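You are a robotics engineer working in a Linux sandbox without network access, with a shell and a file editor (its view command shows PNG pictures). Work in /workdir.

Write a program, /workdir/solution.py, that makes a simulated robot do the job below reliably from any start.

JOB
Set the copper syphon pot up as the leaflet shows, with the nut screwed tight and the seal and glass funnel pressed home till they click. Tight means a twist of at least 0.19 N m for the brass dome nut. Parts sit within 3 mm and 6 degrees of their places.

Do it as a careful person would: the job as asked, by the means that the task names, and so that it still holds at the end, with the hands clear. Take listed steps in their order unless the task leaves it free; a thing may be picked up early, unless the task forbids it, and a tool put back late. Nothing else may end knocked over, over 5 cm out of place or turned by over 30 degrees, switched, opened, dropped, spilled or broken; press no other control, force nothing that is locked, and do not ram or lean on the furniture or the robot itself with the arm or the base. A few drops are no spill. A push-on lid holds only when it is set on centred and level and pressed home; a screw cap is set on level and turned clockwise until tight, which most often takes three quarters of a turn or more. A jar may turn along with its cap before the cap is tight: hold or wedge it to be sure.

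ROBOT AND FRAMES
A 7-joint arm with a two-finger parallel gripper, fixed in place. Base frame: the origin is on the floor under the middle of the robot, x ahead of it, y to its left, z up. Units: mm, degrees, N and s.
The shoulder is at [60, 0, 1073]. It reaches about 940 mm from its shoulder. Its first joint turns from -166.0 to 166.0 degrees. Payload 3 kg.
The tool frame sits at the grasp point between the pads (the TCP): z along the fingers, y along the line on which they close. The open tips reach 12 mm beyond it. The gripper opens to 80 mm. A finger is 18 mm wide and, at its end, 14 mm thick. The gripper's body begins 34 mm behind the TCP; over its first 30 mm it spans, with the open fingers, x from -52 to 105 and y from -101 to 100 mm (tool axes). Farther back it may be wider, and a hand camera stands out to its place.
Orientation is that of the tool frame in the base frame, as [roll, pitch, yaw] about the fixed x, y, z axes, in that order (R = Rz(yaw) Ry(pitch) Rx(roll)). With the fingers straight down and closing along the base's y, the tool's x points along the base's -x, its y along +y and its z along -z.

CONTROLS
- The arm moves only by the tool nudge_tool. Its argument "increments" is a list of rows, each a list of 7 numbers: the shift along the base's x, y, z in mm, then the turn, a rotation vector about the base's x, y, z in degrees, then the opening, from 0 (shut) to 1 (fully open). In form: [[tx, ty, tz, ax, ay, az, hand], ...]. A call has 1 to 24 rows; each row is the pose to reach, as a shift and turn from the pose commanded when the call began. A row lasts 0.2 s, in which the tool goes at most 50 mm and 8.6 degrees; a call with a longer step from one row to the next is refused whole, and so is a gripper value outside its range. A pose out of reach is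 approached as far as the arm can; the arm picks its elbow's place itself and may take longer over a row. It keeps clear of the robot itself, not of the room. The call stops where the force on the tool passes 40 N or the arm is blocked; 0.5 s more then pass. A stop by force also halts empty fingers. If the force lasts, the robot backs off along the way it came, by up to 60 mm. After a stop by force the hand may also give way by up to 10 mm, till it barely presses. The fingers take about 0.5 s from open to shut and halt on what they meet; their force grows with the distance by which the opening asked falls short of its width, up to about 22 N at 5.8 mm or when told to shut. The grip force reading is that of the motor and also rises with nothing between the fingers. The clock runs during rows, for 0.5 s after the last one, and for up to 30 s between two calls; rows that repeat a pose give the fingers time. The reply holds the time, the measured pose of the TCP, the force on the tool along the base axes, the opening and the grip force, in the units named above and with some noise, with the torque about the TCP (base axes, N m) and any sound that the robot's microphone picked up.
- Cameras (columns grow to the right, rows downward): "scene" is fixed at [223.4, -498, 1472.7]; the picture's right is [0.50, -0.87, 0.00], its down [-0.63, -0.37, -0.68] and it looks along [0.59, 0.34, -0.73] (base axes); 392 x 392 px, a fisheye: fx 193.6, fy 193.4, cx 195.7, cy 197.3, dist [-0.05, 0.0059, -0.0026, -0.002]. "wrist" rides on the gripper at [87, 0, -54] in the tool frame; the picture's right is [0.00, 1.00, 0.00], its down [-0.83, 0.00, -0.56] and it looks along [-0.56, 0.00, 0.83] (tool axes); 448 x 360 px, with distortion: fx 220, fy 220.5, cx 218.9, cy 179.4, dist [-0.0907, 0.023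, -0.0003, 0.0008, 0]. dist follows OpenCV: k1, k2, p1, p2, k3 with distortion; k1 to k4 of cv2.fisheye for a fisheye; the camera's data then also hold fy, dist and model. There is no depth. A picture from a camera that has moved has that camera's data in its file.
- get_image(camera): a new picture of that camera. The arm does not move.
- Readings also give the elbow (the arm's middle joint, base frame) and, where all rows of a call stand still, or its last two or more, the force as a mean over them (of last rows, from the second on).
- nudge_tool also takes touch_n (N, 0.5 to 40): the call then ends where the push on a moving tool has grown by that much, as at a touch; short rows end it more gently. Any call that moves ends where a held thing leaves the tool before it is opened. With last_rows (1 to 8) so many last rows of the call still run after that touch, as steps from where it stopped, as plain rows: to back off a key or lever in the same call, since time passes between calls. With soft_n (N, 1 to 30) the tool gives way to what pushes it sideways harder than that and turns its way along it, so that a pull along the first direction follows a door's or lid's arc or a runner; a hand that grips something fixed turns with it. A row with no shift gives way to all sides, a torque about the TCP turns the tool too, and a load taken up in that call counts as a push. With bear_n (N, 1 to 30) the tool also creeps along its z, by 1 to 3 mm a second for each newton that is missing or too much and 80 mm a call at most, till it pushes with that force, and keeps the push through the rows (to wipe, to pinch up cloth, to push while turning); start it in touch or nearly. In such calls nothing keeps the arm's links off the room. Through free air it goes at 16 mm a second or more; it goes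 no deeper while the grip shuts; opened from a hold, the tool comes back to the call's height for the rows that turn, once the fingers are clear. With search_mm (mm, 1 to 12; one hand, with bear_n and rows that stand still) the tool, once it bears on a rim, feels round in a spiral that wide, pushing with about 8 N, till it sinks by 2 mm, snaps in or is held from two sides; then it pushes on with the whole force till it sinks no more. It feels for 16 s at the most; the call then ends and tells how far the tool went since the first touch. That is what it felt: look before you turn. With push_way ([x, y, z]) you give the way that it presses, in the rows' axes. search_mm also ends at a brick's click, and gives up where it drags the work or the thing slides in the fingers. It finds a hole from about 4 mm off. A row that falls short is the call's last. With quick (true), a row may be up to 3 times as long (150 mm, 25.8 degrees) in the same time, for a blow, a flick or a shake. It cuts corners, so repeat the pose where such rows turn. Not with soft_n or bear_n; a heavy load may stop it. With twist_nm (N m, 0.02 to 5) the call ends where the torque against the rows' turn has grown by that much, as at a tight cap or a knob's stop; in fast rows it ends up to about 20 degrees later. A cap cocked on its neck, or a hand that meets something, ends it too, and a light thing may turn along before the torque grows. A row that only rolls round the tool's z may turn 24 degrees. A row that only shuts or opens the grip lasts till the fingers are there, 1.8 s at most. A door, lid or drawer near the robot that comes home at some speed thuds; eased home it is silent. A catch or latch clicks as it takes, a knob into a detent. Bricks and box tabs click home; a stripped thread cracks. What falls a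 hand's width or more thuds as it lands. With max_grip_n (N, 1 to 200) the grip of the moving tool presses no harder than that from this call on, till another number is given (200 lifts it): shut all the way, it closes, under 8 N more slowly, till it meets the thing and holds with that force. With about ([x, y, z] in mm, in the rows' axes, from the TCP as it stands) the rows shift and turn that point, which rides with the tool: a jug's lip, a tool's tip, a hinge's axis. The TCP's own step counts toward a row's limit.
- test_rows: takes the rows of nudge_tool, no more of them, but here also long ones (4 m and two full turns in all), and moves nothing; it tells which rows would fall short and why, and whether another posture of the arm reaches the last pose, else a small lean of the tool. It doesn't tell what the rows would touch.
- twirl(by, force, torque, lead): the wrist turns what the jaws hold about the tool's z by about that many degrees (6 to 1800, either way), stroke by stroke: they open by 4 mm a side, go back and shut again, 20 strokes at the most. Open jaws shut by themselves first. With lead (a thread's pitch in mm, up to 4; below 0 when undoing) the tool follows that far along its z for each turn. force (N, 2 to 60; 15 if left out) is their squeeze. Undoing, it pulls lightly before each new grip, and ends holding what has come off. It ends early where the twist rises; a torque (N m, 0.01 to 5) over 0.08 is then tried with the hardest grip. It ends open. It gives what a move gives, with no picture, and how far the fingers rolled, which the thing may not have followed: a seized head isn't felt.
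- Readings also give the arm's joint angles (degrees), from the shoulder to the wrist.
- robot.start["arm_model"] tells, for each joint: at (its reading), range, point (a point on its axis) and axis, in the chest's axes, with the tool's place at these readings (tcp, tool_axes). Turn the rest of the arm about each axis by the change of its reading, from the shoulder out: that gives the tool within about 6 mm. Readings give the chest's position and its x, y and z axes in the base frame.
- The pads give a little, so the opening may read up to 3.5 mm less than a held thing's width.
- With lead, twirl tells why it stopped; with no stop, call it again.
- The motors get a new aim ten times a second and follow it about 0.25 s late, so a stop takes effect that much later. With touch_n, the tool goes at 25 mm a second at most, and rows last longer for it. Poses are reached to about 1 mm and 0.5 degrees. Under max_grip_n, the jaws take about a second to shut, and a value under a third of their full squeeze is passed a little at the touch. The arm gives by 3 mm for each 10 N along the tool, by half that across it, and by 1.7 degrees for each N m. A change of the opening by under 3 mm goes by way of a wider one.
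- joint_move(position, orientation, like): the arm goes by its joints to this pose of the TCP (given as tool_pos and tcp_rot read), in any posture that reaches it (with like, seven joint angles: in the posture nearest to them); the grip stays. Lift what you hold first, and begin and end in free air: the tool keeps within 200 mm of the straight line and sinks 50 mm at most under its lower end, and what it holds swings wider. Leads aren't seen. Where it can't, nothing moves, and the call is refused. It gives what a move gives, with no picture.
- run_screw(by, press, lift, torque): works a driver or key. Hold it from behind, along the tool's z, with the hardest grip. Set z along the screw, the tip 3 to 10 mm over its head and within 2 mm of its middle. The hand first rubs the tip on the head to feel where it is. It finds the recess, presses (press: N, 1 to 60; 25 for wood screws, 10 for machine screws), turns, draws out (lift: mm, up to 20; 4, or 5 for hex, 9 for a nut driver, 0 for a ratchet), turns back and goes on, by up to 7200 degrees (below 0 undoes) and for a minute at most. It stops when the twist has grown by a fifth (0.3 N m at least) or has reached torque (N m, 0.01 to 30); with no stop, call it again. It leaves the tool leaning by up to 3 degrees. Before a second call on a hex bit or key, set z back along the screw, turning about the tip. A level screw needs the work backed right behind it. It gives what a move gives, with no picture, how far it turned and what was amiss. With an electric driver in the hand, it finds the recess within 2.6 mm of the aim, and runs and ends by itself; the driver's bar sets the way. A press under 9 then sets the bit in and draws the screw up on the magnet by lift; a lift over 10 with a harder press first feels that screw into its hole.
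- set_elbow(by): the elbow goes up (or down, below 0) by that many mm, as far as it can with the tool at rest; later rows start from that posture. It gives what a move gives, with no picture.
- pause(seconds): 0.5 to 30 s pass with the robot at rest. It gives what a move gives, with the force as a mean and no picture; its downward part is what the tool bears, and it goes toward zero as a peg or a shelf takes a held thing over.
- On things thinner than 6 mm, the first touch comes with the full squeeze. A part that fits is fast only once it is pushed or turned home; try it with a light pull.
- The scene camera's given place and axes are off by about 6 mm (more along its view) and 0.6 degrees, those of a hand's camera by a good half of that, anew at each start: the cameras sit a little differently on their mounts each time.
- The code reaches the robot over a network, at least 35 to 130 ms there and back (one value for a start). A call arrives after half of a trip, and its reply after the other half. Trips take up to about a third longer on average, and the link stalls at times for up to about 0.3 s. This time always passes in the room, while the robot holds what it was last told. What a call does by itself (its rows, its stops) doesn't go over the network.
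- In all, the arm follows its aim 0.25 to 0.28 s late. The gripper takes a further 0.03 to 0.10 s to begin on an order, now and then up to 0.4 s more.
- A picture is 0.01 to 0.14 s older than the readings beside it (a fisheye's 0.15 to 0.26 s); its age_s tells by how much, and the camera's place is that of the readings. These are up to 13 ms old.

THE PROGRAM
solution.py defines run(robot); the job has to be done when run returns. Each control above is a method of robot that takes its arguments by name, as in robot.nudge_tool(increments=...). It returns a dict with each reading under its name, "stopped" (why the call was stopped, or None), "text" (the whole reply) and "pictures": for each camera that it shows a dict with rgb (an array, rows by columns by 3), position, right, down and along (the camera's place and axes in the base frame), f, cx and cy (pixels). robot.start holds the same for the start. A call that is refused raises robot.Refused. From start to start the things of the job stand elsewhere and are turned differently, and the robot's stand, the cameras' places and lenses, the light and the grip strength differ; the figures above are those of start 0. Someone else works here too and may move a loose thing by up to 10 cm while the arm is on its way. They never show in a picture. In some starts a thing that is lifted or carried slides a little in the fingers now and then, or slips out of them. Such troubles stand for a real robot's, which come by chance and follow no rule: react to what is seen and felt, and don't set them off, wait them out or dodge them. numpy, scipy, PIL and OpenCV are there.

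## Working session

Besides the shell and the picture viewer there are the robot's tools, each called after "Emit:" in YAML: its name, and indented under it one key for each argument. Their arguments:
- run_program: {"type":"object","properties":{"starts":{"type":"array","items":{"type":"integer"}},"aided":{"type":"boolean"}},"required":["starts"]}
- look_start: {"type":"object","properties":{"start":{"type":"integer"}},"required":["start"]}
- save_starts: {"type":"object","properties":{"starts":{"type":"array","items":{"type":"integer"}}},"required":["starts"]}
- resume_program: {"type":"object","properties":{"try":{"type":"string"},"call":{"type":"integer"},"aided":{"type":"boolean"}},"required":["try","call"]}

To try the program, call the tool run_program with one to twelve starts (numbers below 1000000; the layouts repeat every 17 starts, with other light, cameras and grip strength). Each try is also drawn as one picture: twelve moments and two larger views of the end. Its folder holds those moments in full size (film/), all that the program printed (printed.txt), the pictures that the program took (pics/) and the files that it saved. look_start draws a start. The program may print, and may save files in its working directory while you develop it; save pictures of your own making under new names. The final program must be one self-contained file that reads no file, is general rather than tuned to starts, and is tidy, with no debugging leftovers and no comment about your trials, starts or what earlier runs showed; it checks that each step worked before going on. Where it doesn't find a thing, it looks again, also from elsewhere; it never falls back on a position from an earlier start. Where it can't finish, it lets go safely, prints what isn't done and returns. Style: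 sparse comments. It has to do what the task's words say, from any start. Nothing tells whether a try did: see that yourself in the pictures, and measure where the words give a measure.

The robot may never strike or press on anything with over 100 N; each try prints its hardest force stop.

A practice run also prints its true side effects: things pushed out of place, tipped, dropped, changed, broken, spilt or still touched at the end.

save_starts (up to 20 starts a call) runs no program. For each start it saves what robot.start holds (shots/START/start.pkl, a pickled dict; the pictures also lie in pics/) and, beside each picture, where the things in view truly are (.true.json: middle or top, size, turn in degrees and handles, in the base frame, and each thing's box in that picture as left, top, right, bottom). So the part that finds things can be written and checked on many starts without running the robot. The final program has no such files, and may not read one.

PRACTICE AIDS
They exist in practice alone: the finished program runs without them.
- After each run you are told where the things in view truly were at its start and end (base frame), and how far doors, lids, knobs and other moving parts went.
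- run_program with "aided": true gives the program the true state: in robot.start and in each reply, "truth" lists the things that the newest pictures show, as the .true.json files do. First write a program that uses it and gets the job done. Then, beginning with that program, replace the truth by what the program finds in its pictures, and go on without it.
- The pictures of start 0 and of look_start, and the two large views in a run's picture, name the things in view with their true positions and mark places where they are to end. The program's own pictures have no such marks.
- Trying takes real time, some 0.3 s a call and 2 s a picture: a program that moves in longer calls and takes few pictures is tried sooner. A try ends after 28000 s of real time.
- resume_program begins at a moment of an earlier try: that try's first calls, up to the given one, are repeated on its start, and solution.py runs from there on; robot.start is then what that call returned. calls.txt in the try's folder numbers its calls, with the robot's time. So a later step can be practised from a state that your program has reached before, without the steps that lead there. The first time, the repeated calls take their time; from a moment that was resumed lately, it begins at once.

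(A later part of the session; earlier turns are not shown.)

Emit:
run_program:
  starts: [5,7,8]
  aided: true

```text
start 5: the program ran to its end; ended at 657 s after 296 calls; force stops 0; side effects: none; picture: runs/024_start5/film.png
truly, at the start (base frame, mm): copper spirit burner middle [642.0, 405.0, 769.0], turned -43.0 degrees; steel snuffer middle [518.0, 357.0, 761.0], turned -22.0 degrees; steel windscreen middle [654.0, 280.0, 777.0], turned -60.0 degrees; copper fork arm middle [300.0, 578.0, 754.0], turned -67.0 degrees; collared glass globe middle [450.0, 703.0, 818.0], turned -24.0 degrees; white cloth filter middle [305.0, 749.0, 803.0], turned -24.0 degrees; copper syphon lid middle [780.0, 361.0, 764.0], turned -26.0 degrees; round handled stirrer middle [428.0, 765.0, 823.0], turned -24.0 degrees; brass dome nut middle [403.0, 438.0, 761.0], turned -62.0 degrees; red rubber seal middle [472.0, 397.0, 760.0], turned -57.0 degrees; small glass funnel middle [372.0, 772.0, 877.0], turned -24.0 degrees; walnut syphon stand middle [535.0, 493.0, 854.0], turned -45.0 degrees
truly, at the end (base frame, mm): copper spirit burner middle [642.0, 405.0, 769.0], turned -43.0 degrees; steel windscreen middle [654.0, 280.0, 777.0], turned -60.0 degrees; copper fork arm middle [523.0, 503.0, 944.0], turned -47.0 degrees; collared glass globe middle [545.0, 479.0, 905.0], turned -71.0 degrees; white cloth filter middle [305.0, 749.0, 803.0], turned -24.0 degrees; copper syphon lid middle [545.0, 480.0, 1089.0], turned -36.0 degrees; brass dome nut middle [493.0, 534.0, 960.0], turned -82.0 degrees; red rubber seal middle [545.0, 479.0, 960.0], turned -33.0 degrees; small glass funnel middle [545.0, 479.0, 977.0], turned -46.0 degrees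; walnut syphon stand middle [535.0, 493.0, 854.0], turned -45.0 degrees
truly, parts that move: dial turns from 0 (shut) to 355 (open) degrees: 0 at the start, 0 to 0 on the way, 0 at the end
fork arm: the fingers did not close on it
lid: it does not go in
lid: it does not go in
The syphon pot is set up.

start 7: the program ran to its end; ended at 583 s after 251 calls; force stops 0; side effects: none; picture: runs/024_start7/film.png
truly, at the start (base frame, mm): copper spirit burner middle [646.0, 394.0, 769.0], turned -43.0 degrees; white wick holder middle [344.0, 713.0, 775.0], turned -38.0 degrees; steel snuffer middle [441.0, 369.0, 761.0], turned -9.0 degrees; steel windscreen middle [658.0, 264.0, 777.0], turned -52.0 degrees; copper fork arm middle [332.0, 563.0, 754.0], turned -42.0 degrees; collared glass globe middle [416.0, 685.0, 818.0], turned -38.0 degrees; white cloth filter middle [286.0, 766.0, 803.0], turned -38.0 degrees; copper syphon lid middle [782.0, 377.0, 764.0], turned -41.0 degrees; round handled stirrer middle [409.0, 751.0, 823.0], turned -38.0 degrees; brass dome nut middle [389.0, 468.0, 761.0], turned -17.0 degrees; red rubber seal middle [592.0, 340.0, 760.0], turned -49.0 degrees; small glass funnel middle [357.0, 772.0, 877.0], turned -38.0 degrees
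truly, at the end (base frame, mm): copper spirit burner middle [685.0, 454.0, 769.0], turned -44.0 degrees; white wick holder middle [343.0, 713.0, 775.0], turned -38.0 degrees; steel snuffer middle [441.0, 369.0, 761.0], turned -9.0 degrees; steel windscreen middle [658.0, 264.0, 777.0], turned -52.0 degrees; copper fork arm middle [523.0, 503.0, 944.0], turned -47.0 degrees; collared glass globe middle [545.0, 478.0, 905.0], turned -71.0 degrees; white cloth filter middle [285.0, 766.0, 803.0], turned -38.0 degrees; copper syphon lid middle [544.0, 477.0, 1089.0], turned -27.0 degrees; brass dome nut middle [493.0, 534.0, 960.0], turned -30.0 degrees; red rubber seal middle [545.0, 478.0, 960.0], turned -96.0 degrees; small glass funnel middle [545.0, 478.0, 977.0], turned -70.0 degrees; walnut syphon stand middle [534.0, 493.0, 854.0], turned -45.0 degrees
The syphon pot is set up.

start 8: the program ran to its end; ended at 678 s after 294 calls; force stops 0; side effects: none; picture: runs/024_start8/film.png
truly, at the start (base frame, mm): copper spirit burner middle [636.0, 381.0, 769.0], turned -43.0 degrees; white wick holder middle [406.0, 698.0, 775.0], turned -36.0 degrees; steel snuffer middle [430.0, 434.0, 761.0], turned -40.0 degrees; steel windscreen middle [690.0, 311.0, 777.0], turned -24.0 degrees; copper fork arm middle [351.0, 620.0, 754.0], turned -36.0 degrees; collared glass globe middle [479.0, 672.0, 818.0], turned -36.0 degrees; white cloth filter middle [347.0, 749.0, 803.0], turned -36.0 degrees; copper syphon lid middle [747.0, 387.0, 764.0], turned -45.0 degrees; round handled stirrer middle [470.0, 738.0, 823.0], turned -36.0 degrees; brass dome nut middle [410.0, 545.0, 761.0], turned -50.0 degrees; red rubber seal middle [483.0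, 375.0, 760.0], turned -40.0 degrees; small glass funnel middle [417.0, 757.0, 877.0], turned -36.0 degrees; walnut syphon stand middle [535.0, 493.0, 854.0], turned -45.0 degrees; beech drying board middle [438.0, 717.0, 810.0], turned -36.0 degrees
truly, at the end (base frame, mm): white wick holder middle [406.0, 698.0, 775.0], turned -36.0 degrees; steel snuffer middle [430.0, 434.0, 761.0], turned -40.0 degrees; steel windscreen middle [690.0, 311.0, 777.0], turned -24.0 degrees; copper fork arm middle [523.0, 502.0, 944.0], turned -47.0 degrees; collared glass globe middle [547.0, 478.0, 904.0], turned -120.0 degrees; white cloth filter middle [347.0, 749.0, 803.0], turned -36.0 degrees; copper syphon lid middle [550.0, 476.0, 1088.0], turned -20.0 degrees; round handled stirrer middle [608.0, 471.0, 838.0], turned 133.0 degrees; brass dome nut middle [494.0, 534.0, 960.0], turned 61.0 degrees; red rubber seal middle [547.0, 477.0, 959.0], turned -40.0 degrees; small glass funnel middle [548.0, 477.0, 976.0], turned -59.0 degrees; walnut syphon stand middle [535.0, 493.0, 854.0], turned -45.0 degrees
stirrer: it does not sit in its place
The syphon pot is set up.
```

```bash
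cd /workdir && N=7 python3 dev/sum.py 024; for s in 5 7 8; do grep -E "twirl|TW|gripped|before|snap" runs/024_start$s/log.txt | sed 's/nudge_tool//; s/, / /g; s/stopped in row.*aske\?//; s/np.float64//g; s/tilt 0.0.0//' | sed -E "s/\{'by': ([0-9]+)[^}]*\}/\1/" | cut -c1-170; done
```

```text
024_start5 real 550.14 cpu 99.02 fork ['-46.7/-47.0'] | The syphon pot is set up.
   s5 [20] see nut err [-1.5 -2.1 0.0] tilt 0.0/0 q 0.23 0.50 0.37 0.24 0.19 0.22
   s5 [20] see snuffer err [-3.1 1.2 0.5] tilt 0.0/0 q 0.39 0.03 0.24 0.08 0.19 0.14
  fork arm REGRO s6 [32] == fork arm REGROUP the fingers did not close on it t 88.80
  fork arm REGRO s6 [34] SEEK fork arm
  fork arm REGRO s8 [40] see fork arm NONE q 0.07
  fork arm place s12 [67] {'bear_n': 6 'search_mm': 3} [508.3 520.2 958.3] F [1.59 -0.51 3.03] w 66.80 stopped in row 8: it sank and bears again or is held from two sides;
  funnel pick s29 [179] see funnel err [0.5 3.0 0.1] tilt 0.0/0 q 0.40
024_start7 real 494.41 cpu 90.14 fork ['-46.3/-47.0'] | The syphon pot is set up.
  fork arm place s9 [47] {'bear_n': 6 'search_mm': 3} [507.5 518.7 954.6] F [0.29 -1.39 4.05] w 67.60 stopped in row 8: it sank and bears again or is held from two sides;
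  fork arm place s10 [52] placed err [1.4 -1.3 8.4] tilt 0.0/16 yaw -45.0/-44.0 off seat [0.3 -0.7 0.0] q
  funnel place s28 [177] hold err [1.2 1.7 -0.3] tilt 0.1/0 [74.0 -0.7 187.3] q 0.45 0.44 0.42 0.25 0.48 0.46 0.33
  stirrer place s36 [231] hold err [-2.7 3.0 0.4] tilt 0.1/3 yaw 134.7/-45.0 [92.0 -0.2 85.3] q 0.57 0.61 0.56 0.56 0.64 0.62 0.58
  stirrer place s37 [236] hold err [-2.5 3.1 -0.5] tilt 0.3/4 yaw 135.0/-45.0 [92.0 -0.2 85.3] q 0.59 0.60 0.56 0.59 0.63 0.62 0.63
  stirrer place s38 [243] hold err [-2.9 2.5 0.1] tilt 0.4/4 yaw 135.5/-45.0 [92.0 -0.2 85.3] q 0.54 0.55 0.56 0.55 0.55 0.56 0.58
  stirrer place s38 [245] {'bear_n': 6 'search_mm': 3} [610.5 468.7 893.2] F [-1.48 1.63 5.04] w 4.00 stopped in row 8: it sank and bears again or is held from two sides;
024_start8 real 580.77 cpu 101.82 fork ['-46.2/-46.0'] | The syphon pot is set up.
  fork arm place s9 [47] placed err [1.8 -0.5 8.4] tilt 0.0/16 yaw -45.1/-45.0 off seat [0.7 0.2 0.0] q
  funnel place s28 [179] placed err [1.9 0.9 1.1] tilt 0.0/1 off seat [2.2 -0.1 0.0] q 0.33
  lid place s31 [196] onto err [1.8 1.1 1.1] tilt 0.0/1 q 0.33
  stirrer pick s33 [208] see stirrer err [2.2 -0.1 0.0] tilt 0.0/0 yaw -37.6/-36.0 q 0.67
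  stirrer place s37 [239] hold err [1.7 -1.9 0.3] tilt 0.1/3 yaw 134.6/134.0 [77.5 -0.1 99.9] q 0.59 0.59 0.59 0.58 0.61 0.61 0.61
  stirrer place s37 [241] {'bear_n': 6 'search_mm': 3} [610.6 464.4 893.9] F [1.15 -0.43 4.9] w 4.20
  stirrer REGROU s38 [247] == stirrer REGROUP it does not sit in its place t 597.10
[97]    twirl 1700 [493.6 533.9 968.0] F [0.08 0.03 -0.03] w 39.10   880.00
[98]    twirl {'by': (1469.5757633733301) 'force': 20 'torque': 0.26 'lead': 1.25} [493.9 533.7 964.3] F [0.05 -0.18 0.0] w 39.50   900.00
[99]    twirl {'by': (403.90093423852886) 'force': 20 'torque': 0.26 'lead': 1.25} [493.8 533.3 962.7] F [-0.18 0.2 0.05] w 39.20   404.00
[101] before err [0.3 0.2 2.6]  yaw -45.1/-45.0 -76.00 -46.00 q7 113.20
[103] gripped 37.80 24.30
[104] TW d; the c [0.01 0.0 -0.15] 69.70
[105] TW pause [-0.07 0.04 0.02] 69.90
[113] TW curve [((68.7) 0.29) ((66.8) 0.27) ((64.8) 0.34) ((62.6) 0.34) ((60.7) 0.37) ((58.8) 0.37) ((56.7) 0.35) ((54.8) 0.26)]
[116] TW after err [0.3 0.2 2.6]  yaw -45.1/-45.0 -82.00 -47.00
[172]     {'touch_n': 3} [545.3 479.0 973.7] F [0.1 0.0 -0.9] w 40.40  snap 
[202]     {'touch_n': 3} [545.8 480.3 1072.1] F [1.2 1.4 -2.2] w 71.70  snap 
[82]    twirl 1700 [493.1 533.4 967.4] F [0.12 -0.22 0.12] w 39.20   1080.00
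[83]    twirl {'by': (1237.938707492307) 'force': 20 'torque': 0.26 'lead': 1.25} [493.6 533.1 962.1] F [0.24 -0.34 -0.1] w 39.20   1060.00
[85] before err [0.3 -0.2 2.6]  yaw -44.7/-45.0 -28.00 -46.00 q7 100.00
[87] gripped 27.00 24.50
[88] TW d; the c [0.05 0.11 -0.03] 69.50
[89] TW pause [0.03 0.04 0.0] 69.50
[97] TW curve [((68.3) 0.15) ((66.1) 0.13) ((64.2) 0.17) ((62.2) 0.17) ((60.2) 0.2) ((58.2) 0.1) ((56.1) 0.14) ((53.8) 0.07)]
[100] TW after err [0.3 -0.2 2.6]  yaw -44.7/-45.0 -30.00 -47.00
[156]     {'touch_n': 3} [544.6 479.1 974.1] F [-0.6 0.4 -1.4] w 40.30  snap 
[184]     {'touch_n': 3} [544.0 477.7 1073.8] F [0.8 0.2 -1.4] w 71.50  snap 
[75]    twirl 1700 [494.3 534.1 966.1] F [-0.06 -0.25 0.29] w 39.00   1070.00
[76]    twirl {'by': (809.4632237256228) 'force': 20 'torque': 0.26 'lead': 1.25} [494.8 534.2 963.3] F [0.31 -0.25 -0.23] w 39.00   810.00
[78] before err [0.4 0.1 2.6]  yaw -45.1/-45.0 125.00 -46.00 q7 34.50
[80] gripped 25.80 25.10
[81] TW None [0.01 -0.03 -0.01] 27.89
[82] TW pause [-0.01 -0.03 -0.01] 27.89
[90] TW curve [((26.1) 0.0) ((24.2) 0.05) ((22.2) 0.05) ((20.1) 0.01) ((18.4) 0.03) ((16.2) 0.03) ((14.1) 0.03) ((12.1) -0.01)]
[93] TW after err [0.4 0.1 2.6]  yaw -45.1/-45.0 61.00 -46.00
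[153]     {'touch_n': 3} [545.8 478.3 973.2] F [-0.1 0.2 0.6] w 39.80  snap 
[175]     {'touch_n': 3} [547.3 476.7 1071.4] F [0.1 0.5 -2.0] w 70.50  snap 
```

```bash
cd /workdir && ls && wc -l src/* dev/* && cat dev/build.sh && cat src/50_arm.py src/80_run.py
```

```text
__pycache__
dev
pics
runs
shots
solution.py
src
start0
tmp
   248 src/10_geometry.py
    51 src/20_parts.py
   179 src/30_vision.py
    54 src/35_calibration.py
   109 src/40_body.py
    98 src/50_arm.py
   131 src/60_bench.py
   142 src/65_scout.py
   104 src/70_job.py
   211 src/80_run.py
    52 dev/ba.py
    68 dev/base.py
     2 dev/build.sh
    26 dev/e1.py
    21 dev/e2.py
    71 dev/e3.py
    17 dev/e4.py
    11 dev/e5.py
    11 dev/e6.py
    16 dev/geo.py
    30 dev/kin.py
    22 dev/lay.py
    53 dev/load.py
    69 dev/log.py
     2 dev/p.sh
    38 dev/rect.py
    38 dev/shapes.py
    10 dev/show.py
    22 dev/sum.py
    15 dev/t_col.py
    17 dev/t_plan.py
    16 dev/t_scan.py
    13 dev/t_stir.py
    16 dev/t_stock.py
    45 dev/tune.py
  2028 total
#!/bin/bash
cd /workdir; cat src/[1-8]*.py $@ > solution.py; python3 -c "import solution" && wc -l solution.py


# ---------------------------------------------------------------- moving the arm

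class Trouble(Exception):
    """A step did not go as it should."""


class Slipped(Trouble):
    """The hand lost what it held."""


class Arm:
    def __init__(self, robot):
        self.robot, self.chain = robot, Chain(robot.start)
        self.holding, self.clicks = False, 0
        self.note(robot.start)
        self.opening = self.width
        camera = robot.start["pictures"]["wrist"]
        axes = Rotation.from_matrix(np.array([camera["right"], camera["down"], camera["along"]]).T)
        self.mount = inv(self.tool) @ pose(camera["position"], axes.as_matrix())

    def note(self, reply):
        self.reply, self.stopped = reply, reply["stopped"]
        self.tool = pose(reply["tool_pos"], Rotation.from_euler("xyz", reply["tcp_rot"], degrees=True).as_matrix())
        self.width, self.joints = reply["width"], np.array(reply["joint angles"])
        self.force = np.array(reply.get("mean force", reply["wrist_force"]))
        sounds = str(reply.get("heard"))
        self.clicks += sounds.count("snap") + sounds.count("click") - sounds.count("pop")
        if self.holding and self.width < 1.5:
            self.holding = False
            raise Slipped("it slipped out of the fingers")

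    def rows(self, poses):
        hand = float(np.clip(self.opening / 80, 0, 1))
        return [[*(T[:3, 3] - self.tool[:3, 3]).tolist(), *rotvec(T[:3, :3] @ self.tool[:3, :3].T).tolist(), hand]
                for T in poses]

    def nudge(self, poses, **options):
        self.note(self.robot.nudge_tool(increments=self.rows(poses), **options))

    def go(self, *stops, step=45.0, **options):
        poses = [T for A, B in zip((self.tool, *stops), stops) for T in stride(A, B, step, 7.5, eased=True)]
        for k in range(0, len(poses), 22):
            self.nudge(poses[k:k + 22], **options)
            if self.stopped:
                raise Trouble("the arm was stopped: " + self.stopped)
        distance, angle = apart(self.tool, stops[-1])
        if distance > 8 or angle > 4:
            raise Trouble("the arm fell short")

    def swing(self, q):
        """Changes posture in short legs, so that the hand's way is known."""
        for leg in np.linspace(self.joints, q, int(abs(q - self.joints).max() / 50) + 2)[1:]:
            T = self.chain.forward(leg)[0]
            angles = Rotation.from_matrix(T[:3, :3]).as_euler("xyz", degrees=True)
            self.note(self.robot.joint_move(position=T[:3, 3].tolist(), orientation=angles.tolist(), like=leg.tolist()))

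    def settle(self, T, within=0.4):
        for _ in range(4):
            miss = T[:3, 3] - self.tool[:3, 3]
            if norm(miss[:2]) < within and abs(miss[2]) < 2 * within and apart(T, self.tool)[1] < 0.4:
                break
            self.nudge(stride(self.tool, T, 5, 2) + [T])

    def feel(self, T, force, step=2.0):
        """Moves toward T till something pushes back; tells whether it did."""
        while norm(T[:3, 3] - self.tool[:3, 3]) > 1.5:
            poses = stride(self.tool, T, step)
            self.nudge(poses[:24], touch_n=force)
            if self.stopped or len(poses) <= 24:
                break
        return bool(self.stopped)

    def bear(self, force, **options):
        self.nudge([self.tool] * 8, bear_n=force, push_way=[0, 0, -1], **options)

    def ease(self):
        for _ in range(5):
            if self.force[2] < 1.5:
                break
            self.nudge([raised(self.tool, self.force[2] / 3)] * 3)

    def roll(self, degrees, rows, **options):
        self.nudge([pose(self.tool[:3, 3], turn(z=degrees * (k + 1) / rows) @ self.tool[:3, :3]) for k in range(rows)], **options)

    def grip(self, opening, **options):
        self.opening = opening
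        self.nudge([self.tool] * 3, **options)

    def weigh(self):
        self.note(self.robot.pause(seconds=0.8))
        return self.force

    def look(self):
        self.weigh()
        picture = self.robot.get_image(camera="wrist")["pictures"]["wrist"]
        return View(picture, self.tool, self.width, self.mount)


# ---------------------------------------------------------------- the job

TIGHT, PITCH = 0.26, 1.25


class Job(Planner):
    def __init__(self, robot):
        super().__init__(robot)
        self.done, self.way_out = [], []
        self.grip = self.origin = self.first_hold = None

    def pick(self, step):
        arm, name = self.arm, step.name
        for _ in range(5):
            _, grip, stops = self.plan(step)
            if stops is None:
                raise Trouble("there is no room to take hold")
            arm.opening, before = grip.wide, self.places[name]
            self.travel(*stops)
            if not self.check(name, [arm.look()]):
                self.seek(name)
            elif apart(before, self.places[name])[0] < 4:
                break
        else:
            raise Trouble("it does not stay in its place")
        ready, grasp, *away = self.pick_stops(step, grip, facing(stops[1]))
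        arm.settle(ready)
        self.way_out = [ready]
        if arm.feel(backed(grasp, 3), 4, 5):
            raise Trouble("the open hand met something")
        arm.settle(grasp)
        arm.grip(0)
        if grip.play:  # The first squeeze turns the paddle flat, and tips it.
            arm.grip(grip.width + 10)
            arm.grip(0)
        if abs(arm.width - grip.width + 0.7) > 3:
            raise Trouble("the fingers did not close on it")
        self.grip, self.origin = grip, [*away[::-1], grasp, ready]
        self.hold = self.expected_hold(step, grip, arm.tool)
        self.hold[1, 3] = self.expected_hold(step, grip, grasp)[1, 3]
        self.held, self.origin_place, arm.holding = name, self.places.pop(name), True
        view = arm.look()
        self.hold = inv(view.tool) @ self.fit_level(name, view.tool @ self.hold, [view], 0.7, 1)[0]
        self.way_out = []
        arm.go(*away, step=12)

    def measure_hold(self, view):
        """Follows a part that has slid or swung between the pads."""
        T = view.tool @ self.hold
        options = dict(R=turn(z=facing(view.tool)), pivot=apply(inv(self.hold), (0, 0, self.grip.back)))
        share = self.fit(self.held, T, [view], (0.1, 0.1, 0.1), (0.1, 0.1, 0.1), reaches=(1.5, 1.5), **options)[1]
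        for shift, turns in (((0.05, 0.15, 3), (0, 0, 0)), ((0.3, 0.3, 3), (0.7, 4, 1))):
            fits = [self.fit(self.held, raised(T, -slide), [view], shift, turns, reaches=(6, 4, 3, 2, 1.5), **options)
                    for slide in (0, 4, 8)]
            best, best_share = max(fits, key=lambda option: option[1])
            if best_share > max(1.13 * share + 0.02, 0.25):
                self.hold, share = inv(view.tool) @ best, best_share

    def follow_stand(self, view):
        """The stand is loose on the table, and what is built on it goes along."""
        before = self.places["stand"]
        after, share = self.fit_level("stand", before, [view], 1, 0.7, reaches=(5, 3, 2, 1.5))
        if share > SURE:
            self.places["stand"] = after
            for name in self.done:
                self.places[name] = after @ inv(before) @ self.places[name]

    def line_up(self, step, spin):
        view = self.arm.look()
        self.measure_hold(view)
        self.follow_stand(view)
        if step.onto != "stand":
            place, share = self.fit_level(step.onto, self.places[step.onto], [view], 1, 0.7)
            if share > SURE:
                self.places[step.onto] = place
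        return self.place_stops(step, self.hold, spin)[:-1]

    def shortfall(self, step):
        """How far the held part is above its seat."""
        return (self.arm.tool @ self.hold)[2, 3] - self.seat(step)[2, 3]

    def place(self, step):
        arm = self.arm
        stops = self.plan_place(step, self.grip, self.hold)[1]
        if stops is None:
            raise Trouble("there is no room to set it in")
        spin = heading((inv(self.seat(step)) @ stops[-2] @ self.hold)[:3, 0])
        self.travel(*stops)
        *above, home = self.line_up(step, spin)
        self.way_out = above[::-1]
        mouth = min(step.rise, step.entry + 7)
        if len(above) > 1 or step.rise - mouth > 15:
            arm.settle(above[0], 0.8)
            if arm.feel(above[-1], 4, 5) or arm.feel(raised(home, mouth), 3, 5):
                raise Trouble("it met something on the way in")
            home = self.line_up(step, spin)[-1]
        arm.settle(raised(home, mouth))
        # A hard touch on the funnel would pop it out of its seal.
        force, pace = (2, 0.7) if step.onto == "funnel" else (3, 2)
        arm.feel(raised(home, -8), force, pace)
        {"nut": self.screw, "seal": self.press, "funnel": self.press}.get(step.name, self.rest)(step)
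        self.release(step)

    def reach_depth(self, step, depth):
        arm = self.arm
        if self.shortfall(step) > depth - 1:
            self.measure_hold(arm.look())
        if self.shortfall(step) > depth - 0.7:
            arm.bear(3)
        if self.shortfall(step) > depth and step.onto != "funnel":
            arm.bear(6, search_mm=3)
        if self.shortfall(step) > depth:
            raise Trouble("it does not go in")

    def rest(self, step):
        self.reach_depth(step, 2)
        if step.onto == "funnel":
            self.click_home()

    def press(self, step):
        self.reach_depth(step, 9)
        self.click_home(step.name)

    def click_home(self, *more):
        """Presses till the seal and the funnel have clicked, giving way to what holds the part askew."""
        arm, wanted = self.arm, len({"seal", "funnel"} & {*self.done, *more})
        for force in (5, 5, 5, 7, 7, 7, 10, 10, 13):
            if arm.clicks >= wanted:
                return
            arm.bear(force)
            if arm.clicks < wanted:
                twist = np.array(arm.reply["moment"]) * [1, 1, 0]
                foot = (arm.tool @ self.hold)[:3, 3] + UP * {"seal": 11, "funnel": 98}.get(self.held, 0)
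                move = np.r_[np.clip(arm.force[:2] / 3, -0.5, 0.5), 0, np.clip(8 * twist, -0.8, 0.8)]
                arm.nudge([raised(moved(arm.tool, move, foot), force / 4)] * 2)
        if arm.clicks < wanted:
            raise Trouble("it does not click home")

    def screw(self, step):
        arm = self.arm
        self.reach_depth(step, 8.7)
        arm.bear(5)
        arm.roll(-120, 8, bear_n=6)
        arm.ease()
        arm.holding = False
        while self.shortfall(step) > 0 and "torque" not in (arm.stopped or ""):
            arm.note(self.robot.twirl(by=min(1700, 360 * (self.shortfall(step) + 0.5) / PITCH), force=20, torque=TIGHT, lead=PITCH))
        arm.opening = arm.width
        self.tighten()

    def tighten(self):
        pass

    def release(self, step):
        arm, name = self.arm, step.name
        arm.ease()
        place = self.seat(step)
        place = pose((*(arm.tool @ self.hold)[:2, 3], place[2, 3]), place[:3, :3])
        self.held, self.places[name], arm.holding = None, place, False
        arm.grip(min(80, self.grip.width + 8))
        arm.go(backed(arm.tool, 55), step=15)
        self.way_out = []
        view = arm.look()
        self.follow_stand(view)
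        if name == "fork arm":
            return
        if name == "nut":
            self.places["fork arm"] = self.fit("fork arm", self.places["fork arm"], [view], (0.3, 0.3, 0), (0, 0, 2), pivot=np.zeros(3))[0]
        place, share = self.fit_level(name, place, [view], 1, 10)
        if share < SURE or apart(place, self.seat(step))[0] > 3:
            raise Trouble("it does not sit in its place")
        self.places[name] = place

    def regroup(self, step, trouble):
        arm = self.arm
        if isinstance(trouble, Slipped) and self.held:
            self.places[self.held], self.held = self.origin_place, None
        if not self.held:
            arm.grip(max(arm.opening, self.grip.wide if self.grip else 0))
        way, self.way_out = self.way_out, []
        if way:
            arm.go(*way, step=12)
        if not self.held:
            self.seek(step.name)

    def do(self, step):
        for attempt in range(4):
            try:
                if not self.held:
                    self.pick(step)
                self.place(step)
                self.done.append(step.name)
                return
            except Trouble as trouble:
                print(f"{step.name}: {trouble}")
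                self.regroup(step, trouble)
        raise Trouble(f"the {step.name} would not go in its place")


def run(robot):
    job = Job(robot)
    try:
        job.survey()
        for step in STEPS:
            job.do(step)
        job.travel(next(job.bench.perches(job.arm.tool, job.load())))
        print("The syphon pot is set up.")
    except (Trouble, robot.Refused) as trouble:
        print(f"Stopped: {trouble}. Not done: {', '.join(step.name for step in STEPS if step.name not in job.done)}.")
```

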